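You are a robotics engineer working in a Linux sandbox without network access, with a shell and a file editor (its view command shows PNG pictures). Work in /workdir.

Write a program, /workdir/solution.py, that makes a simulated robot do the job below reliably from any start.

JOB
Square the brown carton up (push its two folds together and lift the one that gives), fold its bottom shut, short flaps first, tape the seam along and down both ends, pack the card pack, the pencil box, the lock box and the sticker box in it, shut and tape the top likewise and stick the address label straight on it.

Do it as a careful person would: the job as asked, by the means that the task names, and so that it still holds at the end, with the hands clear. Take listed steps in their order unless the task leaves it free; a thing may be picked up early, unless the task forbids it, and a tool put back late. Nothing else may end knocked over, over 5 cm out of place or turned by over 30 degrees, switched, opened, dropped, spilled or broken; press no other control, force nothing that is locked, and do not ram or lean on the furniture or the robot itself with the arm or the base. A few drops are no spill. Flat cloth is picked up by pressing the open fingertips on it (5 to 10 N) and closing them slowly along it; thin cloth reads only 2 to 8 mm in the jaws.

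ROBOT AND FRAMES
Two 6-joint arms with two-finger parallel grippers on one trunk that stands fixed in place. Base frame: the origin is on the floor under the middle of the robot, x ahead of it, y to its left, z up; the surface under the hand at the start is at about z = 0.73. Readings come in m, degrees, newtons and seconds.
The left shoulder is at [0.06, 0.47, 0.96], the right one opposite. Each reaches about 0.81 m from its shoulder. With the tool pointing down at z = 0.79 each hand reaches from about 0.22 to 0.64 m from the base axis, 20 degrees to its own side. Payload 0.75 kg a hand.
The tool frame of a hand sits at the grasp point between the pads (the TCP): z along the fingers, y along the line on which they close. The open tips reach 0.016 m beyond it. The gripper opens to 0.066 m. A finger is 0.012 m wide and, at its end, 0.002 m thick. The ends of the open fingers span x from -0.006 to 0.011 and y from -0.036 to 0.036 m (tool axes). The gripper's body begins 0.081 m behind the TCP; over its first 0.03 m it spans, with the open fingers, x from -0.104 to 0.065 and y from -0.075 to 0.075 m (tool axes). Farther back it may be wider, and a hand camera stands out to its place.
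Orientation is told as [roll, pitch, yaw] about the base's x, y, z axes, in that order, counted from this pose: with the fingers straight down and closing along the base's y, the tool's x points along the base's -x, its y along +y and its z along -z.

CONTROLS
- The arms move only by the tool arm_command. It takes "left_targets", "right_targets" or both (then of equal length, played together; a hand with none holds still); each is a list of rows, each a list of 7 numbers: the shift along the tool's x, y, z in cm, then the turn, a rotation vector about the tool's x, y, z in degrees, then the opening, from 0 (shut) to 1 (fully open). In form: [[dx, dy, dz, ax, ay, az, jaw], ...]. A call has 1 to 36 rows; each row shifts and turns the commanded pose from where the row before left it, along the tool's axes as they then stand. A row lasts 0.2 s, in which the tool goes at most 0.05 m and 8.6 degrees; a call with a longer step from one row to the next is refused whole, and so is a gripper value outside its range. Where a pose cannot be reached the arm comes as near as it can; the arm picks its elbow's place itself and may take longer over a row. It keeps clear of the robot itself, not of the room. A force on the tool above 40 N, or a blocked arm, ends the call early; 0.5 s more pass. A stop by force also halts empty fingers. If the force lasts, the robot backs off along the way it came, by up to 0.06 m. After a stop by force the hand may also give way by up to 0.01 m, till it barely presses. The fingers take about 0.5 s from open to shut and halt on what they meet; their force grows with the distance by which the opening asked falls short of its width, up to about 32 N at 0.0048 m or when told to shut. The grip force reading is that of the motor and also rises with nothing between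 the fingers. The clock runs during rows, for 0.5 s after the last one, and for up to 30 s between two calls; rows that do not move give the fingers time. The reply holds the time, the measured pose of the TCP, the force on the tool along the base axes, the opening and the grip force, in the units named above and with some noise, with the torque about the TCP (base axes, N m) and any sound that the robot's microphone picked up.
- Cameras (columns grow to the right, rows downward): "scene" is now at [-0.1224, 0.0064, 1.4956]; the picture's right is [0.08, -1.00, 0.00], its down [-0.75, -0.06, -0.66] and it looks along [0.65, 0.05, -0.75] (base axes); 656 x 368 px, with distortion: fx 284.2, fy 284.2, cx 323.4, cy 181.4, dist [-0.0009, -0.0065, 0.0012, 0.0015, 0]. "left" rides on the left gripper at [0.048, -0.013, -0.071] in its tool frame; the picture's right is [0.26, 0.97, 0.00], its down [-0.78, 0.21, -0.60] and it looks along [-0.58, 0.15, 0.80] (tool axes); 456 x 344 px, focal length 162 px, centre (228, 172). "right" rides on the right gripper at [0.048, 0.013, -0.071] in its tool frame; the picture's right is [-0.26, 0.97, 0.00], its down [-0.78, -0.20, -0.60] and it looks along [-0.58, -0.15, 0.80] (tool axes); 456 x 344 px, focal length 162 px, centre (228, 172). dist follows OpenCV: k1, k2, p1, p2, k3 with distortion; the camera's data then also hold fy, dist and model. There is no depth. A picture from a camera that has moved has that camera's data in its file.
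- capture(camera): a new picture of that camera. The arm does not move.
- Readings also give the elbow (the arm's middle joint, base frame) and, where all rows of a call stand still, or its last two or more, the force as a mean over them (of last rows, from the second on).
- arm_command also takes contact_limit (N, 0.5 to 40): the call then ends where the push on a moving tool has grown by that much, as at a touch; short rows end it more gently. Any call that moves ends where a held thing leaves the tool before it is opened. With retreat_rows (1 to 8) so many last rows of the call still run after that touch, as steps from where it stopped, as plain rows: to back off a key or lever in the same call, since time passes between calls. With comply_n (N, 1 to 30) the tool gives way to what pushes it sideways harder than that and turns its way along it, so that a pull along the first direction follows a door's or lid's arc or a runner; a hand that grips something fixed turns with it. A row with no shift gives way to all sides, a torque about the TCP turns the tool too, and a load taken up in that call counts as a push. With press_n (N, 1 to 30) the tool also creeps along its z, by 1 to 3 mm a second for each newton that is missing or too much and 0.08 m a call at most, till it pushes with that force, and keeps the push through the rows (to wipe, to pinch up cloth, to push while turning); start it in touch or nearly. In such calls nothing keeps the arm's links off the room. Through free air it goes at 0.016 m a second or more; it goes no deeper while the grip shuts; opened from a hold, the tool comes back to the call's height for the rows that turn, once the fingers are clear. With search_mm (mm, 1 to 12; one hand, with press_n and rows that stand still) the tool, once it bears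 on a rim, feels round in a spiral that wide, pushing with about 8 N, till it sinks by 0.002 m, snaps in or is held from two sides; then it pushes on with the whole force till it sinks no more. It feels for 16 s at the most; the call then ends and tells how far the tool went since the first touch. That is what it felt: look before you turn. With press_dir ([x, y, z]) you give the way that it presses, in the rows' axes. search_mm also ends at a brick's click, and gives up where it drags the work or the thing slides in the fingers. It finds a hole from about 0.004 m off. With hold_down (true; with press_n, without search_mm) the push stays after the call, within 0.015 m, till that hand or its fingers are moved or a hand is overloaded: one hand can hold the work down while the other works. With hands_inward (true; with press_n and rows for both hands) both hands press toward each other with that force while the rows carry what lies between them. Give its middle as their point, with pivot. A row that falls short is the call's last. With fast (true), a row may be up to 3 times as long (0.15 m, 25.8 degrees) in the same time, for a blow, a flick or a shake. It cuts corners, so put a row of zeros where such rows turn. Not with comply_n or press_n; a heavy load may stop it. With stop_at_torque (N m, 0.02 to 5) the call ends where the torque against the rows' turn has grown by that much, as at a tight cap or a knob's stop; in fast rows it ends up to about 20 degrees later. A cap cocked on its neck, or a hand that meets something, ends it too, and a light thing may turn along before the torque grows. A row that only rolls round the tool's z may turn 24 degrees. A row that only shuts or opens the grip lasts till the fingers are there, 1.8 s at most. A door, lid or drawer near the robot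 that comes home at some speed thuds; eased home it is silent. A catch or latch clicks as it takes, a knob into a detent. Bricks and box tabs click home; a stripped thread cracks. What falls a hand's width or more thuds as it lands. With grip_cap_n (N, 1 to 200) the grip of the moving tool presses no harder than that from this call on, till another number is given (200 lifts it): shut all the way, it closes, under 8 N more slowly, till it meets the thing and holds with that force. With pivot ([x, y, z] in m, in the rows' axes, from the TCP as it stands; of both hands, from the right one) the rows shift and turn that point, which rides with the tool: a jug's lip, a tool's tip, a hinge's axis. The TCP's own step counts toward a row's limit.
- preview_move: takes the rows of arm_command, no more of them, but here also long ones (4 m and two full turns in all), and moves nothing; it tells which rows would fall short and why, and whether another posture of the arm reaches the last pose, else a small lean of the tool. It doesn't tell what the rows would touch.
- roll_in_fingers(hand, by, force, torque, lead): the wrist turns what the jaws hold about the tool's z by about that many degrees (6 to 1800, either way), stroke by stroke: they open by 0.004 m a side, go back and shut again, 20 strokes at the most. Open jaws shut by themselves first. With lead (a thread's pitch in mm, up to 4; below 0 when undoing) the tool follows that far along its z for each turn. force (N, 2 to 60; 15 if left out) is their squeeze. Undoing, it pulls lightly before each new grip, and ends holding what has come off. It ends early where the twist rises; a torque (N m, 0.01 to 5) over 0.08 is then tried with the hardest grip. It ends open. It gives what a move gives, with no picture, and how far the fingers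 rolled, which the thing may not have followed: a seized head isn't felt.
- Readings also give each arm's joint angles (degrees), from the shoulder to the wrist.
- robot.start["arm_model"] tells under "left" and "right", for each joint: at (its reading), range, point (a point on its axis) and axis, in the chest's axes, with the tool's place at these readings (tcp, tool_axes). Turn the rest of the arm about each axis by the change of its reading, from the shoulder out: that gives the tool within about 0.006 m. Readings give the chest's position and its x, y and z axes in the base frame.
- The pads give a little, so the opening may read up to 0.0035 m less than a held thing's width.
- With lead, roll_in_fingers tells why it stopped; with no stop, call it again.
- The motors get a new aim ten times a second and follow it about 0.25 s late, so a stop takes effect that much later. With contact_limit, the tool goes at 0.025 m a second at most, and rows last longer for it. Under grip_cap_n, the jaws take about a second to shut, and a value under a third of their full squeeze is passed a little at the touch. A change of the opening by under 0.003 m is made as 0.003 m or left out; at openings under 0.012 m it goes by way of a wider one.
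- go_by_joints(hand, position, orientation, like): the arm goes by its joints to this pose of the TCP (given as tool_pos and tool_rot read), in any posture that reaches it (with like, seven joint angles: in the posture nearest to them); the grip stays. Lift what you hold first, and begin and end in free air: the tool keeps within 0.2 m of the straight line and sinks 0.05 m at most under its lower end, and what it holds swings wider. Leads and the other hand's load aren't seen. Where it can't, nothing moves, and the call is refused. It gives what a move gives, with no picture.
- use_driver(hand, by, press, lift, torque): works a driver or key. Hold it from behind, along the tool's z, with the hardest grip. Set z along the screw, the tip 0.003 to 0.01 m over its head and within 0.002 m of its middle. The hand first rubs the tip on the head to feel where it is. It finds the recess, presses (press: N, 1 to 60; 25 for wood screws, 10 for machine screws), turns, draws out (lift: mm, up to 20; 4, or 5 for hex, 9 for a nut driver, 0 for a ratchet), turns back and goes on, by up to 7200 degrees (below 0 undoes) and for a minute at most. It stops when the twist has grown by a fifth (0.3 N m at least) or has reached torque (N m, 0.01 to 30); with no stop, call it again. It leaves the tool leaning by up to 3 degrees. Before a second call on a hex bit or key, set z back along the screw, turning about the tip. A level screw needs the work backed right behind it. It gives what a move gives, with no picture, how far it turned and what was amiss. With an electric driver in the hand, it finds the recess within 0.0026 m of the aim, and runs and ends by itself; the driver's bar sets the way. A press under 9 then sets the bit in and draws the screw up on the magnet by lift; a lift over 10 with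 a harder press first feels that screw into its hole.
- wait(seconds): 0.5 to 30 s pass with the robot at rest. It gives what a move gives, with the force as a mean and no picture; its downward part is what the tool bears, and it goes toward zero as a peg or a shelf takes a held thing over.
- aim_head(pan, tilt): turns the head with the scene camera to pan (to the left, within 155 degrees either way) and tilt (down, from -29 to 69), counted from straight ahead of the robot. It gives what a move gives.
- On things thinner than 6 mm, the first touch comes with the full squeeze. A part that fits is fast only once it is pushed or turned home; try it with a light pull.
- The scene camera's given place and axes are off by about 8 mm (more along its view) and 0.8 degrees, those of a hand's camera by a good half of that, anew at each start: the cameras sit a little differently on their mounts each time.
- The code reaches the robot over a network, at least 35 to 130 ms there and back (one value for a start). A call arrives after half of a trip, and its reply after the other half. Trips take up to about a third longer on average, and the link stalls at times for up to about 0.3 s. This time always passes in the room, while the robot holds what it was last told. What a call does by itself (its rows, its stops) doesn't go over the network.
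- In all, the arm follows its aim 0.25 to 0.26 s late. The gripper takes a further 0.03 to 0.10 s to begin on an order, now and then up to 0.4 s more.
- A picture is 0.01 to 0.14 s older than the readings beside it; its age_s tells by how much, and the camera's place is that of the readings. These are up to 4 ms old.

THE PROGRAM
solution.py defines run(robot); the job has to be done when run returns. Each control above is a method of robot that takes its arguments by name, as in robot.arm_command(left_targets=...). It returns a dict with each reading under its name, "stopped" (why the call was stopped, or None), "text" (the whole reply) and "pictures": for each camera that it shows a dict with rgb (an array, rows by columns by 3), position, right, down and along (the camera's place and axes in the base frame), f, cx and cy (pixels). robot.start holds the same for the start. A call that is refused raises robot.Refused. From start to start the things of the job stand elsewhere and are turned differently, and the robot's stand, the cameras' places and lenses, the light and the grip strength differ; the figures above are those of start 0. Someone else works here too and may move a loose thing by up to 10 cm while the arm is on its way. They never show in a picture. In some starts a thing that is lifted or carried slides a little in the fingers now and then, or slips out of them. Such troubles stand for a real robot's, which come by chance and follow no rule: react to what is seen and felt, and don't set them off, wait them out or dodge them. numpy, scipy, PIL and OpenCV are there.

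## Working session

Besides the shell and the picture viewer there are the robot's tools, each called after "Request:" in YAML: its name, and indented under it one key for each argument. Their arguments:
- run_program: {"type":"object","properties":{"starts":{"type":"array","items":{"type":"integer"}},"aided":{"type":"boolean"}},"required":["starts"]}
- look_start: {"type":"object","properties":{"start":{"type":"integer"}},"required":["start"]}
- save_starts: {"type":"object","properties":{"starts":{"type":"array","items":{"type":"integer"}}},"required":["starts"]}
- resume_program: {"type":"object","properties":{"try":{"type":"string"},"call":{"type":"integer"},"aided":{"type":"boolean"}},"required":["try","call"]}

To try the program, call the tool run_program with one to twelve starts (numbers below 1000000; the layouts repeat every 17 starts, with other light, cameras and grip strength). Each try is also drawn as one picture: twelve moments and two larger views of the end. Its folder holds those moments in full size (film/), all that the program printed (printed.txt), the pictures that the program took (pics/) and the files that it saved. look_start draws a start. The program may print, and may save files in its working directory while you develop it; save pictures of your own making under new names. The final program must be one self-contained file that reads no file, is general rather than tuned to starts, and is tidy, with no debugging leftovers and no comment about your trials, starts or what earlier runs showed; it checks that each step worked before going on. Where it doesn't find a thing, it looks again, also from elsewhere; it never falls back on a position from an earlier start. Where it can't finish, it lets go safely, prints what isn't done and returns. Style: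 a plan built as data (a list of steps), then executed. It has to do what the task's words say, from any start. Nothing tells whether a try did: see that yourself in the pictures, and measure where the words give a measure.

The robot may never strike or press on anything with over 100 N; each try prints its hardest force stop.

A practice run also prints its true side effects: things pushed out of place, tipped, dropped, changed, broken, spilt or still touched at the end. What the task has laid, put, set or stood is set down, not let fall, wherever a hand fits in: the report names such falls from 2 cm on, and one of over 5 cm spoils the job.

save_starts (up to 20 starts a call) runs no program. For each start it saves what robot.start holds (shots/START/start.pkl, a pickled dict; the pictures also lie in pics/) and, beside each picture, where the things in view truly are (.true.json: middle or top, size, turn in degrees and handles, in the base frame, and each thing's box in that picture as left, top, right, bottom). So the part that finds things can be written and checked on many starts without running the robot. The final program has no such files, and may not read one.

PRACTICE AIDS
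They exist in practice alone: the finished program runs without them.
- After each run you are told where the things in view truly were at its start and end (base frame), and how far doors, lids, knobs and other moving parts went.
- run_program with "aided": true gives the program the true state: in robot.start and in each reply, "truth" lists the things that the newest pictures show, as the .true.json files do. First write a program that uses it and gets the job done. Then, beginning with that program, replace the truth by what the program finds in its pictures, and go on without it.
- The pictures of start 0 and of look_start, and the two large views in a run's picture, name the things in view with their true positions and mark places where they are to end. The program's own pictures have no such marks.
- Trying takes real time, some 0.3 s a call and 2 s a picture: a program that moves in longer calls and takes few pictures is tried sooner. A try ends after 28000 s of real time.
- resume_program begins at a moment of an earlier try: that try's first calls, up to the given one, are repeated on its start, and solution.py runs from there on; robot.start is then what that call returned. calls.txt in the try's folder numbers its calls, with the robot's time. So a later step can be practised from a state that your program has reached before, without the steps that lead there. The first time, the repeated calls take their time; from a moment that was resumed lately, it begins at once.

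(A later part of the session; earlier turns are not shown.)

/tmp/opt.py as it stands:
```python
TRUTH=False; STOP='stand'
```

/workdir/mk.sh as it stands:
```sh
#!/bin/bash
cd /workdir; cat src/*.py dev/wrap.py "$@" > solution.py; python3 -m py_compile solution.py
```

```bash
cd /workdir && wc -l src/*.py && cat go.sh && cat dev/b2.py && cat dev/wrap.py | head -100
```

```text
   144 src/10_geometry.py
    90 src/20_arm.py
   249 src/30_vision.py
   274 src/40_things.py
    55 src/45_carton.py
   316 src/50_hands.py
    49 src/55_survey.py
    96 src/60_holds.py
    70 src/62_sketches.py
   155 src/65_job.py
   220 src/70_boxes.py
   157 src/72_erect.py
   145 src/74_fold.py
   212 src/76_tape.py
    96 src/77_turn.py
   115 src/80_label.py
    90 src/90_plan.py
  2533 total
#!/bin/bash
cd /workdir; echo "$1" > /tmp/opt.py; ./mk.sh /tmp/opt.py
_press=Roller.press
def press(s,station,force):
    out=sys.stdout; sys.stdout=io.StringIO(); n=len(s.hands.heard)
    try: _press(s,station,force)
    finally: txt=sys.stdout.getvalue(); sys.stdout=out
    tr=''; heard=s.hands.heard[n:].strip()
    if TRUTH==True or TRUTH=='rip' and (heard or s.force()>HARDEST_ROLLING-1):
        LOG.capture(camera='scene')
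        if 'red tape gun' in LOG.fresh: tr=gun_state(JOB[0]).split(' H')[0]+' c '+f0(spot_of(true_place(JOB[0]))*[1000,1000,1])
    print(f"#{LOG.n} {'FTN'[int(s.face.normal[1])+1]}{station*1000:.0f} ask {force:.1f} f {s.force():.1f} g {s.hands.gap('right')*1000:.1f} est {f0(s.middle()*1000)} {tr} {heard}", *[l for l in txt.split('\n') if 'STOP' in l or 'SHORT' in l])
Roller.press=press; TRUTH='rip'


# ======================= dev only
import pickle, time, base64, sys, traceback
np.set_printoptions(precision=3, suppress=True, linewidth=190)
class Log:
    def __init__(s, robot):
        s.robot = robot; s.Refused = robot.Refused; s.start = robot.start; s.t0 = time.time(); s.n = 0; s.truth = {}; s.fresh = {}
        s.items = [('start', {}, s.strip(robot.start))]; s.marks = {}
    def strip(s, r):
        if 'truth' in r: s.fresh = {t['name']: t for t in r['truth']}; s.truth.update(s.fresh)
        r = dict(r); r['pictures'] = {c: {k: v for k, v in p.items() if k != 'rgb'} for c, p in r.get('pictures', {}).items()}
        return r
    def __getattr__(s, n):
        def f(**k):
            r = getattr(s.robot, n)(**k); s.n += 1; s.items.append((n, k, s.strip(r)))
            if r.get('stopped'): print('   STOP', r['stopped'][:110])
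            for key in r:
                if 'out of reach' in key: print('   SHORT', key[:12], str(r[key])[:150])
            return r
        return f
f0 = lambda v: ','.join(f'{x:.0f}' for x in v)
_play = Hands.play
def play(s, paths, jaws=None, **o):
    n = len(s.heard); ok = _play(s, paths, jaws, **o); fr = sys._getframe(1)
    while fr.f_code.co_name in ('move', 'grip', 'settle', 'travel', 'rest', '<lambda>', '<dictcomp>'): last = fr.f_code.co_name; fr = fr.f_back
    print(f"#{LOG.n} {s.reading['t']:.0f}s {fr.f_code.co_name}:{sys._getframe(1).f_code.co_name}", *(f"{h[0]} {f0(s.at(h)[:3,3]*1000)} e {f0((s.at(h)-s.aim[h])[:3,3]*1000)} F {f0(s.reading[h+'_ft_force'])} g {s.gap(h)*1000:.1f} |" for h in paths), s.heard[n:].strip())
    if sys._getframe(1).f_code.co_name in PROBE: probe()
    LOG.items.append(('joints', {}, {h: (sys._getframe(1).f_code.co_name, joints_for(h, s.sent[h])[0], joints_for(h, s.read(h))[0], joints_for(h, s.aim[h])[0] - s.offsets[h], s.heading[h].copy(), s.trim[h].copy()) for h in paths} | {'pictures': {}}))
    return ok
Hands.play = play
def mark(job, step=None):
    h = job.hands; r = h.robot; h.robot = None
    f = io.BytesIO(); Pick(f).dump((job, step, LOG.n, LOG.truth)); LOG.marks[LOG.n] = f.getvalue(); h.robot = r
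import io
class Pick(pickle.Pickler):
    def persistent_id(s, o): return o.__name__ if isinstance(o, type) and globals().get(o.__name__) is o else None
class Unpick(pickle.Unpickler):
    def persistent_load(s, n): return globals()[n]
JOB = [None]
def true_gun(job):
    from scipy.optimize import least_squares
    g = LOG.fresh['red tape gun']; d = np.subtract(g['handles'][0], g['centre']); guess = (job.hands.at('right') @ inv(job.gun_hold))[:3, :3]
    def res(v):
        R = rotm(v) @ guess
        return np.r_[(R @ [-.0937, -.017, 0] - d) * 1000, wrap(np.degrees(np.arctan2(R[1, 0], R[0, 0])) - g['yaw']) * np.hypot(R[0, 0], R[1, 0]) * 2, (np.degrees(np.arccos(R[2, 2])) - g['tilt']) * 2, v * .05]
    return T(g['centre'], rotm(least_squares(res, np.zeros(3)).x) @ guess)
LASTP = [None]
def true_place(job):
    own = place_of(job.carton); F = LOG.fresh; g = lambda n: np.array(F['brown carton ' + n]['centre'])
    side = 'top' if job.carton.height == ON_BOTTOM else 'bottom'; a, b = f'front {side} flap', f'back {side} flap'
    if all('brown carton ' + n in F and F['brown carton ' + n]['now'] > 80 for n in (a, b)):
        d = g(a) - g(b); LASTP[0] = T([*(g(a) + g(b))[:2] / 2, own[2, 3]], Rz(job.carton.spot[2] + wrap(np.degrees(np.arctan2(d[1], d[0])) - job.carton.spot[2], 180)))
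    if 'brown carton inside' in F:
        c = F['brown carton inside']; LASTP[0] = T([*c['top'][:2], own[2, 3]], Rz(job.carton.spot[2] + wrap(c['yaw'] + 90 - job.carton.spot[2], 180)))
    return own if LASTP[0] is None else LASTP[0]
def gun_state(job):
    G = true_gun(job); H = inv(G) @ job.hands.at('right'); L = inv(true_place(job)) @ G
    return f"|roller {f0(app(L, ROLLER) * 1000)} t {np.degrees(np.arctan2(-L[2, 0], -L[1, 0])):.0f} gz {f0(np.degrees(L[1:3, 2]))} H {f0(H[:3, 3] * 1000)} {f0(rotv(H[:3, :3] @ Rz(180) @ DOWN))} M {job.hands.moment('right') @ place_of(job.carton)[:3, 0]:.2f}"
def state(tag=''):
    o = []
    for n, t in LOG.fresh.items():
        if 'now' in t:
            if 'flap' in n and abs(t['now']) < 1.5 or ('back wall' in n or 'right wall' in n) and 'brown carton left wall' in LOG.fresh: continue
            o.append(''.join(w[0] for w in n.split()[2:]).upper() + f"={t['now']:.0f}")
    g = lambda n: np.array(LOG.fresh['brown carton ' + n]['centre'])
    for a, b, turn in (('left wall', 'right wall', -90), ('left top flap', 'right top flap', -90), ('left bottom flap', 'right bottom flap', -90)):
        if all('brown carton ' + n in LOG.fresh for n in (a, b)):
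            d = g(a) - g(b); o.append(f"at {f0((g(a)+g(b))*500)} yaw {wrap(np.degrees(np.arctan2(d[1],d[0]))+turn-45,180)+45:.0f}"); break
    if JOB[0] and JOB[0].hands.load['right'].weight > 2 and 'red tape gun' in LOG.fresh: o.append(gun_state(JOB[0]))
    print('   TRUE', tag, ' '.join(sorted(o)))
PROBE = set(); STOP = None; INIT = None
def probe(tag=''):
    LOG.capture(camera='scene'); state(tag)
_move = Hands.move
def move(s, *a, **k):
    _move(s, *a, **k)
    if sys._getframe(1).f_code.co_name in PROBE: probe()
Hands.move = move
class Halt(BaseException): pass
def traced(k, step):
    def action(job):
        mark(job, k); JOB[0] = job
        if STOP and step.name.startswith(STOP): raise Halt()
        print(f'== {LOG.n} [{k}] {step.name}')
        try: step.action(job)
        except (ArithmeticError, LookupError, ValueError, TypeError, AttributeError, NameError): traceback.print_exc(file=sys.stdout); raise
        if 'label' in step.name: print('   LABEL', {k: v for k, v in LOG.truth.get('address label', {}).items() if k in ('centre', 'yaw', 'tilt')})
        if k == 1: print('   chosen', {n: v.round(3).tolist() for n, v in job.chosen.items()})
        if job.carton: probe(); c = job.carton; print('   OWN at', f0(np.array(c.spot) * [1000, 1000, 1]), 'skew', round(c.skew), 'flaps', f0(c.flaps))
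    return step._replace(action=action)
PLAN = [traced(k, step) for k, step in enumerate(PLAN)]
_run = run
def resumed(robot):
    job, step, LOG.n, LOG.truth = Unpick(io.BytesIO(base64.b64decode(min(INIT, key=lambda e: abs(e[0] - robot.start['t']) if 't' in robot.start else np.abs(np.subtract(e[2], robot.start['pictures']['scene']['position'])).sum())[1]))).load(); job.hands.robot = robot; JOB[0] = job; job.hands.__dict__.setdefault("adrift", set()); job.__dict__.setdefault("maybe", []); job.__dict__.setdefault("label_yaw", None); job.__dict__.setdefault("carried", None); [job.__dict__.setdefault(k, False) for k in ("held_shut", "creased", "taped")]
    if 'body' in globals(): body(job)
    else: carry_out(job, step)
def run(robot):
    global LOG
    LOG = Log(robot); out = sys.stdout; sys.stdout = open('log.txt', 'w', buffering=1)
```

```bash
cd /workdir && cat src/90_plan.py && cat src/65_job.py
```

```text
# ---------------------------------------------------------------- the plan

Step = namedtuple("Step", "name action back", defaults=(0,))  # after a trouble the work goes on from so many steps back
PLAN = [
    Step("look over the table", survey),
    Step("choose where to work", choose_spots),
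    Step("make room", make_room),
    Step("bring the flat carton into reach", slide_flat),
    Step("square the carton up", square_up, 1),
    Step("stand it bottom up", stand_up),
    Step("fold the bottom's short flaps", fold_short_flaps),
    Step("fold the bottom's long flaps", fold_long_flaps, 1),
    Step("take the tape gun", take_gun),
    Step("tape the bottom", tape),
    Step("put the gun back", put_gun_back),
    Step("check the bottom's strip", check_tape, 3),
    Step("keep the room free", make_room),
    Step("turn the carton over", turn_over),
    Step("spread its long flaps", spread_flaps),
    *(Step("pack the " + name, partial(pack, name=name)) for name in ITEMS),
    Step("fold the top's short flaps", fold_short_flaps),
    Step("fold the top's long flaps", fold_long_flaps, 1),
    Step("take the tape gun again", take_gun),
    Step("tape the top", tape),
    Step("put the gun away", put_gun_back),
    Step("check the top's strip", check_tape, 3),
    Step("take the label", take_label),
    Step("stick the label on", stick_label, 1),
    Step("rub the label down", rub_label),
]
TRIES = 5


def come_clear(job):
    """A box in a hand goes back to its place. The empty hands draw back, but for a left hand that keeps the flaps shut or has the label."""
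    hands = job.hands
    if job.carried and hands.load[job.carried[0]].weight:
        with suppress(Trouble, hands.robot.Refused):
            put_down(job, *job.carried)
    engaged = {"left": job.held_shut or job.label_yaw is not None, "right": False}
    free = [hand for hand in SIDE if not hands.load[hand].weight and not engaged[hand]]
    busy = [hand for hand in free if apart(hands.at(hand), pose_at(hand, REST[hand]))[0] > 0.03]
    if busy:
        with suppress(Trouble, hands.robot.Refused):
            hands.move({hand: hands.at(hand) for hand in busy}, {hand: max(hands.jaw[hand], 0.4) for hand in busy}, hold=2)
            steep = {hand: abs(hands.at(hand)[2, 2]) for hand in busy}
            hands.move({hand: hands.hovering(hand, backed(hands.at(hand), 0.04 * steep[hand]), 0.07 - 0.05 * steep[hand]) for hand in busy}, step=0.012)
    for hand in busy:
        with suppress(Trouble, hands.robot.Refused):
            hands.rest(hand)


def recover(job):
    come_clear(job)
    if job.carton and not job.held_shut:
        with suppress(Trouble):
            job.find_carton(*job.maybe)


def carry_out(job, at=0):
    """Works through the plan; gives the steps that are not done."""
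    troubles = [0] * len(PLAN)
    while at < len(PLAN):
        try:
            PLAN[at].action(job)
            at += 1
        except Exception as trouble:
            print(f"Trouble in the step '{PLAN[at].name}': {trouble}")
            troubles[at] += 1
            if troubles[at] == TRIES:
                break
            recover(job)
            at -= PLAN[at].back
    return PLAN[at:]


def let_go(job):
    """Leaves the table with empty hands."""
    if job.gun_home is not None and job.hands.load["right"].weight == GUN_WEIGHT:
        with suppress(Trouble, job.hands.robot.Refused):
            put_gun_back(job)
    job.held_shut = False
    come_clear(job)


def run(robot):
    job = Job(robot)
    undone = carry_out(job)
    let_go(job)
    print("Not done: " + "; ".join(step.name for step in undone) if undone else "The job is done.")
# ---------------------------------------------------------------- what is known of the table

THINGS = ("flat", "gun", "feeder", *ITEMS)
UNSEEN = {"things": [(on_table([0.45, 0, 0]), (0.56, 1.4, 0.08))], "leaflet": [(on_table([0.7, -0.2, 0]), (0.22, 0.6, 0.3))]}


class Job:
    def __init__(self, robot):
        self.hands = Hands(robot)
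        self.hands.room = dict(UNSEEN)
        self.spots, self.chosen = {}, {}
        self.creased = self.held_shut = self.taped = False  # how far the carton's upper side has got
        self.maybe = []  # the states in which a trouble may leave the carton
        self.table = self.carton = self.carried = self.gun_home = self.gun_hold = self.label_yaw = None

    def note(self, name, spot):
        """Takes down where a thing lies; None when it has left the table."""
        if spot is None:
            self.spots.pop(name, None)
            self.hands.room.pop(name, None)
        else:
            self.spots[name], self.hands.room[name] = np.array(spot, float), boxes_of(name, spot)

    def note_carton(self, carton=None, **changes):
        self.carton = (carton or self.carton)._replace(**changes)
        self.hands.room["carton"] = [carton_box(self.carton)]

    def outlooks(self, *free):
        """Sets of views: from where the cameras are, then with the free hands at other places."""
        yield [self.hands.view(name) for name in ("scene", *free)]
        for k in (None, 1, 3, 5):
            try:
                self.hands.travel({hand: pose_at(hand, REST[hand] if k is None else SURVEY[hand][k]) for hand in free})
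            except Trouble:
                continue
            yield [self.hands.view(name) for name in ("scene", *free)]

    def look_for(self, name, *free):
        """A thing that turns up far from where it was has to be seen there twice."""
        last = self.spots.get(name)
        expected = [] if last is None else [(last, 0.14)]
        for views in self.outlooks(*free):
            spot = find(views, name, last)
            if spot is not None:
                if any(np.linalg.norm((spot - other)[:2]) < within for other, within in expected):
                    self.note(name, spot)
                    return spot
                expected.append((spot, 0.025))
        raise Trouble(f"the {name} is nowhere to be seen")

    def sight(self, hand, name):
        """The place in which a hand will meet a thing, as its camera sees it from close by. A box may have tumbled onto another side."""
        view, spot, item = self.hands.view(hand), self.spots[name], ITEMS.get(name)
        fit = lambda shape, turn=0: Fit([view], lambda values: shape(values[:3]), [*spot[:2], spot[2] + turn, 0], (0.008, 0.008, 4, 0.005),
                                        lambda values: [raised(view.place, values[3])])
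        merit = lambda fit: fit.score * (fit.seen + 2) / max(fit.seen + 0.5, 6)
        best = fit(partial(shape_of, name))
        for size, turn in itertools.product(item.ways_to_lie(), range(0, 180, 15)) if item and merit(best) < 0.8 else ():
            other = fit(lambda spot: box_shape(on_table(spot), size), turn)
            if merit(other) > max(0.83, merit(best)):
                best, item.size = other, size
        if merit(best) < 0.65:
            return on_table(self.look_for(name, hand))
        self.note(name, best.values[:3])
        return raised(on_table(best.values[:3]), -best.values[3])

    def see_carton(self, *cameras, **doubts):
        return self.fit_carton([self.hands.view(name) for name in ("scene", *cameras)], **doubts)

    def fit_carton(self, views, **doubts):
        """Makes the carton's last state more exact; False if it isn't there."""
        score, carton = carton_fit(views, self.carton, **doubts)
        if score > 0.4:
            self.note_carton(carton)
        return score > 0.4

    def confirm_carton(self):
        """For the moment before a touch: the carton may have been moved while the hands were on their way."""
        if carton_fit([self.hands.view("scene")], self.carton, 0.004, 2, 4)[0] < 0.4:
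            raise Trouble("the carton is not where it was")

    def find_carton(self, *states):
        """Looks for the carton all round where it was, in its last state or one of these."""
        views = [self.hands.view(name) for name in ("scene", *SIDE)]
        steps = np.arange(-5, 6) * 0.035
        guesses = [state._replace(spot=np.add(state.spot, move)) for state in (self.carton, *states)
                   for move in itertools.product(steps, steps, range(-60, 61, 20))]
        far = lambda carton: np.linalg.norm((carton.spot - self.carton.spot) / (1, 1, 500))
        guesses.sort(key=lambda carton: 0.4 * far(carton) - views[0].share(views[0].smooth, panels_of(carton)))
        fittest = lambda fits: max(fits, key=lambda fit: fit[0])
        fits = [carton_fit(views[:1], carton, 0.016, 5, 12) for carton in (self.carton, *states, *guesses[:50])]
        best = fittest(carton_fit(views, carton, 0.006, 4, 8) for _, carton in sorted(fits, key=lambda fit: -fit[0])[:6])
        for state, move in itertools.product((self.carton, *states), ((0, 0), (0.04, 0), (-0.04, 0), (0, 0.04), (0, -0.04))):
            best = fittest([best, carton_fit(views, state._replace(spot=best[1].spot + [*move, 0]), 0.016, 5, 12)])
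        for flap, angle in itertools.product((0, 2, 1, 3), (-25, 0, 25, 50, 70)):
            score, bent = carton_fit(views, best[1]._replace(flaps=np.where(np.arange(4) == flap, angle, best[1].flaps)), 0.004, 2, 8)
            best = (score, bent) if score > best[0] + 0.03 else best
        if best[0] < 0.45:
            raise Trouble("the carton is nowhere to be seen")
        self.note_carton(best[1]._replace(flaps=SHUT) if self.taped else best[1])

    def on_top(self, points):
        """How far points keep inside the table's edge."""
        return (app(inv(self.table), points)[:, :2] * [1, -1]).min()

    def room_at(self, drawn, spot):
        """The room that a sketch laid at a spot leaves to each thing and to the robot's own limits."""
        place = on_table(spot)
        points = app(place, drawn.points)
        room = {name: min(box_distance(points, *box).min() for box in self.hands.room[name]) for name in self.spots if name != "flat"}
        room["reach"] = 0.003 * min(self.hands.spare(hand, place @ pose) for hand, pose in drawn.poses)
        room["robot"] = min(off_the_robot(hand_points(place @ pose, 1)) for _, pose in drawn.poses) + 0.012
        room["table"] = self.on_top(app(place, drawn.feet))
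        return room

    def merit(self, drawn, spot):
        """Up to 2 cm of room counts; a box that has to be moved aside costs a little."""
        room = self.room_at(drawn, spot)
        fixed = np.minimum([value for name, value in room.items() if name not in ITEMS], 0.02)
        return fixed.min() + 0.1 * fixed.sum() - 0.0015 * sum(room.get(name, 1) < 0.012 for name in ITEMS)

    def choose(self, stage, xs, ys, turns, cost=lambda spot: 0):
        spots = map(np.array, itertools.product(xs, ys, turns))
        self.chosen[stage] = max(spots, key=lambda spot: self.merit(SKETCHES[stage], spot) - cost(spot))

    def reserved(self):
        """Points that the coming stages will take up, down at the small boxes' height."""
        coming = self.chosen if not self.carton or self.carton.lying else ("working", "packing")
        places = [(on_table(self.chosen[stage]), SKETCHES[stage]) for stage in coming]
        if "flat" in self.spots:
            places.append((mix(on_table(self.spots["flat"]), on_table(self.chosen["popping"]), 0.5), sketch([], [box_points(FLAT_MIDDLE, FLAT_SIZE)], None)))
        return np.vstack([app(place, drawn.points[drawn.points[:, 2] < 0.055]) for place, drawn in places])


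def survey(job):
    """Finds all things, and tunes the arms and cameras to them."""
    hands = job.hands
    hands.call("aim_head", pan=-6, tilt=50)
    hands.rest()
    views = [hands.view("scene")]
    for stations in zip(*SURVEY.values()):
        hands.travel({hand: pose_at(hand, joints) for hand, joints in zip(SIDE, stations)})
        views += [hands.view(hand) for hand in SIDE]
    spots = {name: spot for name in THINGS for spot in [find(views[:1], name)] if spot is not None}
    spots = tune(hands, views, spots)
    job.table = find_table(views[0])
    spots.update(feeder=find(views[:1], "feeder"), leaflet=find_leaflet(views[0]))
    for name in THINGS:
        if spots.get(name) is None:
            spots[name] = job.look_for(name, *SIDE)
    hands.room = {"leaflet": UNSEEN["leaflet"]} if spots["leaflet"] is None else {}
    for name, spot in spots.items():
        job.note(name, spot)
```

```bash
cd /workdir && cat dev/t28.py; cat mk.sh; cat src/*.py > solution.py && python3 -c "import solution" && grep -n "print(" solution.py; grep -n -i "truth\|open(\|start [0-9]\|debug" solution.py; head -30 solution.py
```

```text
import sys,re,time; sys.path.insert(0,'/workdir/dev')
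from src import *
run='115_start55'; job=job_at(run); L=load(run); txt=open('/workdir/runs/'+run+'/log.txt').read()
V=views_of(run,job); 
print({n:find(V[:1],n) for n in THINGS})
calls=[int(m[1]) for m in re.finditer(r'#(\d+) \d+s take:travel l',txt)]
v=[v for v in V if v.name=='left' and calls[-1]<v.call<calls[-1]+4 or v.name=='left' and calls[-2]<v.call<calls[-2]+4][-1]
job.hands.view=lambda n:v; print(job.spots['lock box']); t=time.time(); print(job.sight('left','lock box'),ITEMS['lock box'],job.spots['lock box'],time.time()-t)
print([t for t in v.reply['truth'] if 'lock' in t['name']]); print(packing_grip(job,'lock box',job.spots['lock box']))
class Stop(Exception): pass
def stop(*a,**k): raise Stop()
def fake_play(self,paths,jaws=None,**o):
    for h,p in paths.items(): self.orders(h,p); self.aim[h]=p[-1]
    self.jaw.update({h:np.atleast_1d(j)[-1] for h,j in (jaws or {}).items()}); return True
Hands.play=fake_play; Hands.at=lambda s,h:s.aim[h]; Hands.settle=lambda *a,**k:None; Hands.anchor=lambda *a:None; Hands.gap=lambda s,h:.031
job.look_for=lambda n,*f:job.spots[n]
print(take(job,'lock box',lambda:('left',packing_grip(job,'lock box',job.spots['lock box'])))[0])
run='115_start52'; job=job_at(run,249); V=views_of(run,job,(252,)); job.hands.view=lambda n:V[0]; Hands.gap=lambda s,h:.022
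take_gun(job); print(job.gun_home); put_gun_back(job); print(job.spots['gun'])
run='115_start57'; job=job_at(run,518); print(best_yaw(job,on_table(job.spots['feeder'])@T([-LABEL_AHEAD,0,LABEL_HEIGHT])))
#!/bin/bash
cd /workdir; cat src/*.py dev/wrap.py "$@" > solution.py; python3 -m py_compile solution.py
2511:            print(f"Trouble in the step '{PLAN[at].name}': {trouble}")
2533:    print("Not done: " + "; ".join(step.name for step in undone) if undone else "The job is done.")
"""Erects a flat carton, tapes its bottom, packs four boxes in it, tapes its top and labels it.

Lengths are in metres and angles in degrees. A place or pose is a 4 x 4 matrix in the base frame.
"""
import itertools
from collections import namedtuple
from contextlib import suppress
from dataclasses import dataclass
from functools import cached_property, partial

import cv2
import numpy as np
from scipy.ndimage import gaussian_filter1d, maximum_filter1d
from scipy.spatial.distance import cdist
from scipy.spatial.transform import Rotation

TABLE = 0.73
X, Y, Z = np.eye(3)
DOWN = np.diag([-1.0, 1.0, -1.0])


class Trouble(Exception):
    """A step did not work; the text says what was seen or felt."""


class Slipped(Trouble):
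    """A hand has lost what it carried."""


# ---------------------------------------------------------------- geometry
```

```bash
cd /workdir && timeout 500 python3 dev/t28.py 2>&1 | tail -20
```

```text
{'flat': array([ 0.392, -0.129, -0.147]), 'gun': array([ 0.415, -0.526, 10.675]), 'feeder': array([0.598, 0.1  , 0.   ]), 'card pack': array([ 0.276,  0.136, 80.   ]), 'pencil box': array([  0.402,   0.06 , 175.   ]), 'lock box': array([ 0.328,  0.238, 60.   ]), 'sticker box': array([ 0.472,  0.254, 85.   ])}
[ 0.401  0.222 27.585]
[[ 0.906 -0.423  0.     0.403]
 [ 0.423  0.906  0.     0.22 ]
 [ 0.     0.     1.     0.73 ]
 [ 0.     0.     0.     1.   ]] Item(size=(0.062, 0.032, 0.042), colour=Colour(hue=219, width=25, palest=0.25, deepest=9.0, darkest=-1.0, lightest=9.0)) [ 0.403  0.22  25.046] 0.5562167167663574
[{'name': 'lock box', 'centre': [0.394, 0.221, 0.751], 'size': [0.062, 0.042, 0.032], 'yaw': 25.0, 'tilt': 90, 'foot_top_z': [0.73, 0.772]}]
[[-0.995  0.    -0.105  0.014]
 [ 0.     1.     0.     0.   ]
 [ 0.105  0.    -0.995  0.022]
 [ 0.     0.     0.     1.   ]]
left
[[ 0.994  0.111  0.     0.481]
 [-0.111  0.994  0.    -0.617]
 [ 0.     0.     1.     0.723]
 [ 0.     0.     0.     1.   ]]
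[ 0.481 -0.617 -6.358]
-80
```

Request:
run_program:
  starts: [85,86,87,88,89,90,91,92,93,94,95,96]
  aided: false

```text
start 85: the program ran to its end; ended at 515 s after 282 calls; force stops 0; side effects: none; picture: runs/134_start85/film.png
truly, at the start (base frame, m): brown carton middle [0.436, -0.027, 0.732], turned -134.0 degrees; card pack middle [0.397, 0.423, 0.742], turned -14.0 degrees; brown carton inside top [0.407, 0.0, 0.808], turned -134.0 degrees; pencil box middle [0.277, 0.277, 0.739], turned 106.0 degrees; lock box middle [0.389, 0.323, 0.746], turned -43.0 degrees; sticker box middle [0.323, 0.151, 0.744], turned -155.0 degrees; address label middle [0.429, 0.184, 0.806], turned -79.0 degrees; brown carton back bottom flap middle [0.272, -0.078, 0.741], turned to 0.0 degrees (shut 90.0, open 0.0); brown carton back wall middle [0.333, -0.135, 0.741], turned to 178.0 degrees (shut 90.0, open 0.0); brown carton front bottom flap middle [0.375, 0.031, 0.732], turned to 0.0 degrees (shut 90.0, open 0.0); brown carton left bottom flap middle [0.399, 0.05, 0.738], turned to 0.0 degrees (shut 90.0, open 0.0); brown carton left wall middle [0.457, -0.005, 0.738], turned to 2.0 degrees (shut 90.0, open 0.0); label feeder middle [0.481, 0.195, 0.767], turned -79.0 degrees; brown carton back top flap middle [0.394, -0.193, 0.741], turned to 0.0 degrees (shut 90.0, open 0.0); brown carton front top flap middle [0.497, -0.085, 0.732], turned to 0.0 degrees (shut 90.0, open 0.0); brown carton left top flap middle [0.515, -0.06, 0.738], turned to 0.0 degrees (shut 90.0, open 0.0)
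truly, at the end (base frame, m): brown carton middle [0.33, -0.151, 0.851], turned -32.0 degrees; card pack middle [0.397, 0.423, 0.742], turned -14.0 degrees; brown carton inside top [0.371, -0.086, 0.891], turned -32.0 degrees; pencil box middle [0.277, 0.277, 0.739], turned 106.0 degrees; lock box middle [0.389, 0.323, 0.746], turned -43.0 degrees; sticker box middle [0.499, 0.366, 0.744], turned -180.0 degrees; address label middle [0.429, 0.184, 0.806], turned -79.0 degrees; brown carton front bottom flap middle [0.346, -0.125, 0.921], turned to 52.2 degrees (shut 90.0, open 0.0); brown carton right bottom flap middle [0.433, -0.123, 0.894], turned to 88.8 degrees (shut 90.0, open 0.0); brown carton front top flap middle [0.331, -0.15, 0.768], turned to 1.6 degrees (shut 90.0, open 0.0); label feeder middle [0.481, 0.195, 0.767], turned -79.0 degrees; brown carton back bottom flap middle [0.401, -0.05, 0.92], turned to 53.1 degrees (shut 90.0, open 0.0); brown carton left bottom flap middle [0.315, -0.052, 0.894], turned to 88.7 degrees (shut 90.0, open 0.0); brown carton right top flap middle [0.464, -0.144, 0.772], turned to 0.6 degrees (shut 90.0, open 0.0); red tape gun middle [0.468, -0.593, 0.758], turned 24.0 degrees; brown carton left wall middle [0.284, -0.031, 0.851], turned to 87.4 degrees (shut 90.0, open 0.0)
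truly, parts that move: brown carton back bottom flap turns from 90 (shut) to 0 (open) degrees: 0 at the start, -12.1 to 90.3 on the way, 53.1 at the end; brown carton back wall turns from 90 (shut) to 0 (open) degrees: 178 at the start, 45 to 178 on the way, 92.6 at the end; brown carton front bottom flap turns from 90 (shut) to 0 (open) degrees: 0 at the start, -12.5 to 90.3 on the way, 52.2 at the end; brown carton left bottom flap turns from 90 (shut) to 0 (open) degrees: 0 at the start, -2 to 110.7 on the way, 88.7 at the end; brown carton left wall turns from 90 (shut) to 0 (open) degrees: 2 at the start, 2 to 135 on the way, 87.4 at the end; brown carton back top flap turns from 90 (shut) to 0 (open) degrees: 0 at the start, -2.1 to 2.8 on the way, 1.7 at the end; brown carton front top flap turns from 90 (shut) to 0 (open) degrees: 0 at the start, 0 to 8.2 on the way, 1.6 at the end; brown carton left top flap turns from 90 (shut) to 0 (open) degrees: 0 at the start, -0.4 to 0 on the way, -0.4 at the end
Trouble in the step 'stand it bottom up': the right arm fell short of its aim
Trouble in the step 'tape the bottom': what the right hand carried has slipped out of its fingers
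Trouble in the step 'tape the bottom': the gun is nowhere to be seen
Trouble in the step 'tape the bottom': the gun is nowhere to be seen
Trouble in the step 'tape the bottom': the tape gun would not be gripped
Trouble in the step 'tape the bottom': the tape gun would not be gripped
Not done: tape the bottom; put the gun back; check the bottom's strip; keep the room free; turn the carton over; spread its long flaps; pack the card pack; pack the pencil box; pack the lock box; pack the sticker box; fold the top's short flaps; fold the top's long flaps; take the tape gun again; tape the top; put the gun away; check the top's strip; take the label; stick the label on; rub the label down

start 86: the program ran to its end; ended at 1128 s after 717 calls; force stops 0; side effects: none; picture: runs/134_start86/film.png
truly, at the start (base frame, m): brown carton middle [0.489, -0.182, 0.732], turned -76.0 degrees; card pack middle [0.416, 0.091, 0.742], turned 20.0 degrees; brown carton inside top [0.45, -0.192, 0.808], turned -76.0 degrees; pencil box middle [0.362, 0.19, 0.739], turned -179.0 degrees; lock box middle [0.307, 0.102, 0.746], turned -22.0 degrees; sticker box middle [0.537, 0.092, 0.744], turned 92.0 degrees; address label middle [0.607, 0.06, 0.806], turned -75.0 degrees; brown carton back bottom flap middle [0.442, -0.348, 0.741], turned to 0.0 degrees (shut 90.0, open 0.0); brown carton front bottom flap middle [0.407, -0.202, 0.732], turned to 0.0 degrees (shut 90.0, open 0.0); brown carton left bottom flap middle [0.404, -0.172, 0.738], turned to 0.0 degrees (shut 90.0, open 0.0); brown carton back wall middle [0.524, -0.328, 0.741], turned to 178.0 degrees (shut 90.0, open 0.0); brown carton left wall middle [0.482, -0.153, 0.738], turned to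 2.0 degrees (shut 90.0, open 0.0); brown carton back top flap middle [0.605, -0.309, 0.741], turned to 0.0 degrees (shut 90.0, open 0.0); brown carton front top flap middle [0.57, -0.163, 0.732], turned to 0.0 degrees (shut 90.0, open 0.0); brown carton left top flap middle [0.559, -0.134, 0.738], turned to 0.0 degrees (shut 90.0, open 0.0); red tape gun middle [0.472, -0.613, 0.759], turned -8.0 degrees
truly, at the end (base frame, m): brown carton middle [0.432, -0.041, 0.78], turned -28.0 degrees; address label middle [0.416, -0.079, 0.83], turned -120.0 degrees; brown carton back top flap middle [0.382, -0.146, 0.826], turned to 86.0 degrees (shut 90.0, open 0.0); brown carton back wall middle [0.365, -0.179, 0.777], turned to 92.6 degrees (shut 90.0, open 0.0); brown carton right top flap middle [0.458, -0.145, 0.82], turned to 89.6 degrees (shut 90.0, open 0.0); brown carton right wall middle [0.492, -0.161, 0.778], turned to 87.4 degrees (shut 90.0, open 0.0); brown carton left top flap middle [0.338, -0.077, 0.82], turned to 89.6 degrees (shut 90.0, open 0.0); brown carton front top flap middle [0.413, -0.075, 0.827], turned to 86.6 degrees (shut 90.0, open 0.0); brown carton left wall middle [0.304, -0.059, 0.778], turned to 87.4 degrees (shut 90.0, open 0.0); red tape gun middle [0.479, -0.611, 0.759], turned -6.0 degrees
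truly, parts that move: brown carton back bottom flap turns from 90 (shut) to 0 (open) degrees: 0 at the start, -12.2 to 90.3 on the way, 89.6 at the end; brown carton front bottom flap turns from 90 (shut) to 0 (open) degrees: 0 at the start, -13.6 to 90.3 on the way, 89 at the end; brown carton left bottom flap turns from 90 (shut) to 0 (open) degrees: 0 at the start, -3.4 to 109.9 on the way, 89.7 at the end; brown carton back wall turns from 90 (shut) to 0 (open) degrees: 178 at the start, 45 to 178 on the way, 92.6 at the end; brown carton left wall turns from 90 (shut) to 0 (open) degrees: 2 at the start, 2 to 135 on the way, 87.4 at the end; brown carton back top flap turns from 90 (shut) to 0 (open) degrees: 0 at the start, -53.4 to 90.3 on the way, 86 at the end; brown carton front top flap turns from 90 (shut) to 0 (open) degrees: 0 at the start, -64.2 to 90.3 on the way, 86.6 at the end; brown carton left top flap turns from 90 (shut) to 0 (open) degrees: 0 at the start, -1 to 112.3 on the way, 89.6 at the end
Trouble in the step 'make room': the sticker box would not be gripped
Trouble in the step 'make room': the sticker box would not be gripped
Trouble in the step 'make room': the sticker box would not be gripped
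The job is done.

start 87: the program ran to its end; ended at 959 s after 506 calls; force stops 0; side effects: none; picture: runs/134_start87/film.png
truly, at the start (base frame, m): brown carton middle [0.331, -0.217, 0.732], turned -84.0 degrees; card pack middle [0.332, 0.184, 0.742], turned 138.0 degrees; brown carton inside top [0.292, -0.221, 0.808], turned -84.0 degrees; pencil box middle [0.416, 0.005, 0.739], turned -109.0 degrees; lock box middle [0.464, 0.171, 0.746], turned -12.0 degrees; sticker box middle [0.318, 0.034, 0.744], turned 61.0 degrees; address label middle [0.545, 0.053, 0.806], turned -96.0 degrees; brown carton back top flap middle [0.43, -0.357, 0.741], turned to 0.0 degrees (shut 90.0, open 0.0); brown carton back wall middle [0.347, -0.366, 0.741], turned to 178.0 degrees (shut 90.0, open 0.0); red tape gun middle [0.409, -0.562, 0.759], turned 36.0 degrees; brown carton back bottom flap middle [0.263, -0.375, 0.741], turned to 0.0 degrees (shut 90.0, open 0.0); brown carton front top flap middle [0.414, -0.208, 0.732], turned to 0.0 degrees (shut 90.0, open 0.0); brown carton left top flap middle [0.407, -0.179, 0.738], turned to 0.0 degrees (shut 90.0, open 0.0); brown carton left wall middle [0.328, -0.187, 0.738], turned to 2.0 degrees (shut 90.0, open 0.0); brown carton front bottom flap middle [0.248, -0.226, 0.732], turned to 0.0 degrees (shut 90.0, open 0.0); carton leaflet middle [0.73, -0.377, 0.863], turned -95.0 degrees
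truly, at the end (base frame, m): brown carton middle [0.442, -0.051, 0.777], turned -39.0 degrees; address label middle [0.409, -0.097, 0.825], turned -123.0 degrees; brown carton back top flap middle [0.374, -0.145, 0.823], turned to 90.3 degrees (shut 90.0, open 0.0); brown carton back wall middle [0.35, -0.175, 0.777], turned to 92.6 degrees (shut 90.0, open 0.0); brown carton right top flap middle [0.448, -0.157, 0.819], turned to 90.0 degrees (shut 90.0, open 0.0); red tape gun middle [0.411, -0.556, 0.759], turned 38.0 degrees; brown carton right wall middle [0.479, -0.18, 0.777], turned to 87.4 degrees (shut 90.0, open 0.0); brown carton front top flap middle [0.418, -0.081, 0.823], turned to 90.3 degrees (shut 90.0, open 0.0); brown carton left top flap middle [0.344, -0.069, 0.819], turned to 90.0 degrees (shut 90.0, open 0.0); brown carton left wall middle [0.313, -0.046, 0.777], turned to 87.4 degrees (shut 90.0, open 0.0); carton leaflet middle [0.73, -0.377, 0.863], turned -95.0 degrees
truly, parts that move: brown carton back top flap turns from 90 (shut) to 0 (open) degrees: 0 at the start, -56.5 to 90.3 on the way, 90.3 at the end; brown carton back wall turns from 90 (shut) to 0 (open) degrees: 178 at the start, 45 to 178 on the way, 92.6 at the end; brown carton back bottom flap turns from 90 (shut) to 0 (open) degrees: 0 at the start, -12 to 90.3 on the way, 90 at the end; brown carton front top flap turns from 90 (shut) to 0 (open) degrees: 0 at the start, -56.8 to 90.3 on the way, 90.3 at the end; brown carton left top flap turns from 90 (shut) to 0 (open) degrees: 0 at the start, -1.5 to 108.9 on the way, 90 at the end; brown carton left wall turns from 90 (shut) to 0 (open) degrees: 2 at the start, 2 to 135 on the way, 87.4 at the end; brown carton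 front bottom flap turns from 90 (shut) to 0 (open) degrees: 0 at the start, -12.7 to 90.3 on the way, 90 at the end; brown carton left bottom flap turns from 90 (shut) to 0 (open) degrees: 0 at the start, -2.4 to 111.8 on the way, 89.7 at the end
Trouble in the step 'pack the lock box': the lock box lies where the hand cannot take it for packing
The job is done.

start 88: the program ran to its end; ended at 493 s after 257 calls; force stops 4, the hardest at 41 N; side effects: none; picture: runs/134_start88/film.png
truly, at the start (base frame, m): brown carton middle [0.359, -0.141, 0.732], turned -107.0 degrees; card pack middle [0.226, 0.067, 0.742], turned 90.0 degrees; brown carton inside top [0.321, -0.129, 0.808], turned -107.0 degrees; pencil box middle [0.23, 0.187, 0.739], turned -130.0 degrees; lock box middle [0.367, 0.175, 0.746], turned -114.0 degrees; sticker box middle [0.324, 0.07, 0.744], turned -90.0 degrees; address label middle [0.509, 0.091, 0.806], turned -72.0 degrees; brown carton left wall middle [0.368, -0.112, 0.738], turned to 2.0 degrees (shut 90.0, open 0.0); brown carton left bottom flap middle [0.292, -0.088, 0.738], turned to 0.0 degrees (shut 90.0, open 0.0); brown carton front bottom flap middle [0.279, -0.116, 0.732], turned to 0.0 degrees (shut 90.0, open 0.0); brown carton left top flap middle [0.445, -0.136, 0.738], turned to 0.0 degrees (shut 90.0, open 0.0); brown carton back wall middle [0.314, -0.284, 0.741], turned to 178.0 degrees (shut 90.0, open 0.0); brown carton back bottom flap middle [0.234, -0.259, 0.741], turned to 0.0 degrees (shut 90.0, open 0.0); brown carton front top flap middle [0.439, -0.166, 0.732], turned to 0.0 degrees (shut 90.0, open 0.0); brown carton back top flap middle [0.394, -0.309, 0.741],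 turned to 0.0 degrees (shut 90.0, open 0.0); label feeder middle [0.56, 0.107, 0.767], turned -72.0 degrees
truly, at the end (base frame, m): brown carton middle [0.424, -0.153, 0.732], turned -78.0 degrees; card pack middle [0.566, 0.245, 0.742], turned -178.0 degrees; pencil box middle [0.23, 0.187, 0.739], turned -130.0 degrees; lock box middle [0.367, 0.175, 0.746], turned -114.0 degrees; sticker box middle [0.461, 0.228, 0.744], turned -90.0 degrees; address label middle [0.509, 0.091, 0.806], turned -72.0 degrees; brown carton back bottom flap middle [0.355, -0.233, 0.869], turned to 3.1 degrees (shut 90.0, open 0.0); brown carton right bottom flap middle [0.374, -0.306, 0.8], turned to -1.8 degrees (shut 90.0, open 0.0); brown carton back wall middle [0.437, -0.217, 0.871], turned to 115.7 degrees (shut 90.0, open 0.0); brown carton right wall middle [0.452, -0.289, 0.801], turned to 64.3 degrees (shut 90.0, open 0.0); brown carton back top flap middle [0.519, -0.2, 0.871], turned to -0.2 degrees (shut 90.0, open 0.0); brown carton right top flap middle [0.53, -0.273, 0.8], turned to 0.6 degrees (shut 90.0, open 0.0); brown carton front bottom flap middle [0.342, -0.17, 0.732], turned to 1.0 degrees (shut 90.0, open 0.0); brown carton left bottom flap middle [0.331, -0.096, 0.802], turned to -0.8 degrees (shut 90.0, open 0.0); brown carton left wall middle [0.409, -0.08, 0.802], turned to 64.3 degrees (shut 90.0, open 0.0); red tape gun middle [0.448, -0.599, 0.759], turned -7.0 degrees
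truly, parts that move: brown carton left wall turns from 90 (shut) to 0 (open) degrees: 2 at the start, 2 to 135 on the way, 64.3 at the end; brown carton left bottom flap turns from 90 (shut) to 0 (open) degrees: 0 at the start, -1 to 0 on the way, -0.8 at the end; brown carton front bottom flap turns from 90 (shut) to 0 (open) degrees: 0 at the start, 0 to 1 on the way, 1 at the end; brown carton left top flap turns from 90 (shut) to 0 (open) degrees: 0 at the start, -0.6 to 0 on the way, -0.3 at the end; brown carton back wall turns from 90 (shut) to 0 (open) degrees: 178 at the start, 45 to 178 on the way, 115.7 at the end; brown carton back bottom flap turns from 90 (shut) to 0 (open) degrees: 0 at the start, 0 to 3.1 on the way, 3.1 at the end; brown carton front top flap turns from 90 (shut) to 0 (open) degrees: 0 at the start, 0 to 1 on the way, 0.7 at the end; brown carton back top flap turns from 90 (shut) to 0 (open) degrees: 0 at the start, -0.7 to 0 on the way, -0.2 at the end
Trouble in the step 'square the carton up': the fingers have slipped off the folds
Trouble in the step 'square the carton up': the fingers have slipped off the folds
Trouble in the step 'square the carton up': a move was stopped by a force
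Trouble in the step 'stand it bottom up': the right arm cannot reach [ 0.332 -0.245  0.878] that way
Trouble in the step 'stand it bottom up': the right arm cannot reach [ 0.333 -0.245  0.878] that way
Trouble in the step 'stand it bottom up': the right arm cannot reach [ 0.332 -0.245  0.878] that way
Trouble in the step 'stand it bottom up': the right arm cannot reach [ 0.342 -0.243  0.878] that way
Trouble in the step 'stand it bottom up': the right arm cannot reach [ 0.333 -0.246  0.878] that way
Not done: stand it bottom up; fold the bottom's short flaps; fold the bottom's long flaps; take the tape gun; tape the bottom; put the gun back; check the bottom's strip; keep the room free; turn the carton over; spread its long flaps; pack the card pack; pack the pencil box; pack the lock box; pack the sticker box; fold the top's short flaps; fold the top's long flaps; take the tape gun again; tape the top; put the gun away; check the top's strip; take the label; stick the label on; rub the label down

start 89: the program ran to its end; ended at 977 s after 553 calls; force stops 0; side effects: none; picture: runs/134_start89/film.png
truly, at the start (base frame, m): brown carton middle [0.387, -0.125, 0.732], turned -90.0 degrees; card pack middle [0.268, 0.144, 0.742], turned -98.0 degrees; brown carton inside top [0.347, -0.125, 0.808], turned -90.0 degrees; pencil box middle [0.395, 0.068, 0.739], turned -7.0 degrees; lock box middle [0.321, 0.248, 0.746], turned 62.0 degrees; sticker box middle [0.466, 0.265, 0.744], turned -93.0 degrees; address label middle [0.53, 0.11, 0.806], turned -90.0 degrees; brown carton left wall middle [0.387, -0.095, 0.738], turned to 2.0 degrees (shut 90.0, open 0.0); brown carton back wall middle [0.387, -0.275, 0.741], turned to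 178.0 degrees (shut 90.0, open 0.0); brown carton left bottom flap middle [0.307, -0.095, 0.738], turned to 0.0 degrees (shut 90.0, open 0.0); brown carton front bottom flap middle [0.303, -0.125, 0.732], turned to 0.0 degrees (shut 90.0, open 0.0); brown carton back bottom flap middle [0.303, -0.275, 0.741], turned to 0.0 degrees (shut 90.0, open 0.0); brown carton left top flap middle [0.467, -0.095, 0.738], turned to 0.0 degrees (shut 90.0, open 0.0); brown carton front top flap middle [0.471, -0.125, 0.732], turned to 0.0 degrees (shut 90.0, open 0.0); brown carton back top flap middle [0.471, -0.275, 0.741], turned to 0.0 degrees (shut 90.0, open 0.0); label feeder middle [0.583, 0.11, 0.767], turned -90.0 degrees
truly, at the end (base frame, m): brown carton middle [0.391, -0.039, 0.777], turned -34.0 degrees; address label middle [0.375, -0.076, 0.825], turned -124.0 degrees; brown carton back top flap middle [0.332, -0.138, 0.823], turned to 89.8 degrees (shut 90.0, open 0.0); brown carton right top flap middle [0.407, -0.144, 0.819], turned to 90.0 degrees (shut 90.0, open 0.0); brown carton back wall middle [0.31, -0.17, 0.777], turned to 92.6 degrees (shut 90.0, open 0.0); red tape gun middle [0.408, -0.523, 0.759], turned 11.0 degrees; brown carton right wall middle [0.439, -0.165, 0.777], turned to 87.4 degrees (shut 90.0, open 0.0); brown carton front top flap middle [0.37, -0.071, 0.823], turned to 90.3 degrees (shut 90.0, open 0.0); brown carton left top flap middle [0.295, -0.064, 0.819], turned to 90.0 degrees (shut 90.0, open 0.0); brown carton left wall middle [0.262, -0.044, 0.777], turned to 87.4 degrees (shut 90.0, open 0.0); label feeder middle [0.583, 0.11, 0.767], turned -90.0 degrees
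truly, parts that move: brown carton left wall turns from 90 (shut) to 0 (open) degrees: 2 at the start, 2 to 135 on the way, 87.4 at the end; brown carton back wall turns from 90 (shut) to 0 (open) degrees: 178 at the start, 45 to 178 on the way, 92.6 at the end; brown carton left bottom flap turns from 90 (shut) to 0 (open) degrees: 0 at the start, -1.6 to 112.4 on the way, 89.7 at the end; brown carton front bottom flap turns from 90 (shut) to 0 (open) degrees: 0 at the start, -12.2 to 90.3 on the way, 90 at the end; brown carton back bottom flap turns from 90 (shut) to 0 (open) degrees: 0 at the start, -10.4 to 90.3 on the way, 90 at the end; brown carton left top flap turns from 90 (shut) to 0 (open) degrees: 0 at the start, -1.3 to 110.1 on the way, 90 at the end; brown carton front top flap turns from 90 (shut) to 0 (open) degrees: 0 at the start, -63.2 to 90.4 on the way, 90.3 at the end; brown carton back top flap turns from 90 (shut) to 0 (open) degrees: 0 at the start, -56.9 to 90.3 on the way, 89.8 at the end
Trouble in the step 'check the bottom's strip': the strip has bare places (far end, seam, near end: [0, 1, 0])
The job is done.

start 90: the program ran to its end; ended at 728 s after 420 calls; force stops 1, the hardest at 40 N; side effects: parcel left is still touched; parcel gun is still touched; picture: runs/134_start90/film.png
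truly, at the start (base frame, m): card pack middle [0.358, 0.052, 0.742], turned -109.0 degrees; brown carton inside top [0.397, -0.175, 0.808], turned -90.0 degrees; pencil box middle [0.478, 0.019, 0.739], turned 134.0 degrees; lock box middle [0.33, 0.179, 0.746], turned 126.0 degrees; sticker box middle [0.502, 0.18, 0.744], turned 69.0 degrees; address label middle [0.58, 0.06, 0.806], turned -90.0 degrees; brown carton left wall middle [0.437, -0.145, 0.738], turned to 2.0 degrees (shut 90.0, open 0.0); brown carton left bottom flap middle [0.357, -0.145, 0.738], turned to 0.0 degrees (shut 90.0, open 0.0); brown carton front bottom flap middle [0.353, -0.175, 0.732], turned to 0.0 degrees (shut 90.0, open 0.0); brown carton back wall middle [0.437, -0.325, 0.741], turned to 178.0 degrees (shut 90.0, open 0.0); brown carton back bottom flap middle [0.353, -0.325, 0.741], turned to 0.0 degrees (shut 90.0, open 0.0); brown carton left top flap middle [0.517, -0.145, 0.738], turned to 0.0 degrees (shut 90.0, open 0.0); brown carton front top flap middle [0.521, -0.175, 0.732], turned to 0.0 degrees (shut 90.0, open 0.0); brown carton back top flap middle [0.521, -0.325, 0.741], turned to 0.0 degrees (shut 90.0, open 0.0); red tape gun middle [0.456, -0.576, 0.759], turned 10.0 degrees; label feeder middle [0.633, 0.06, 0.767], turned -90.0 degrees
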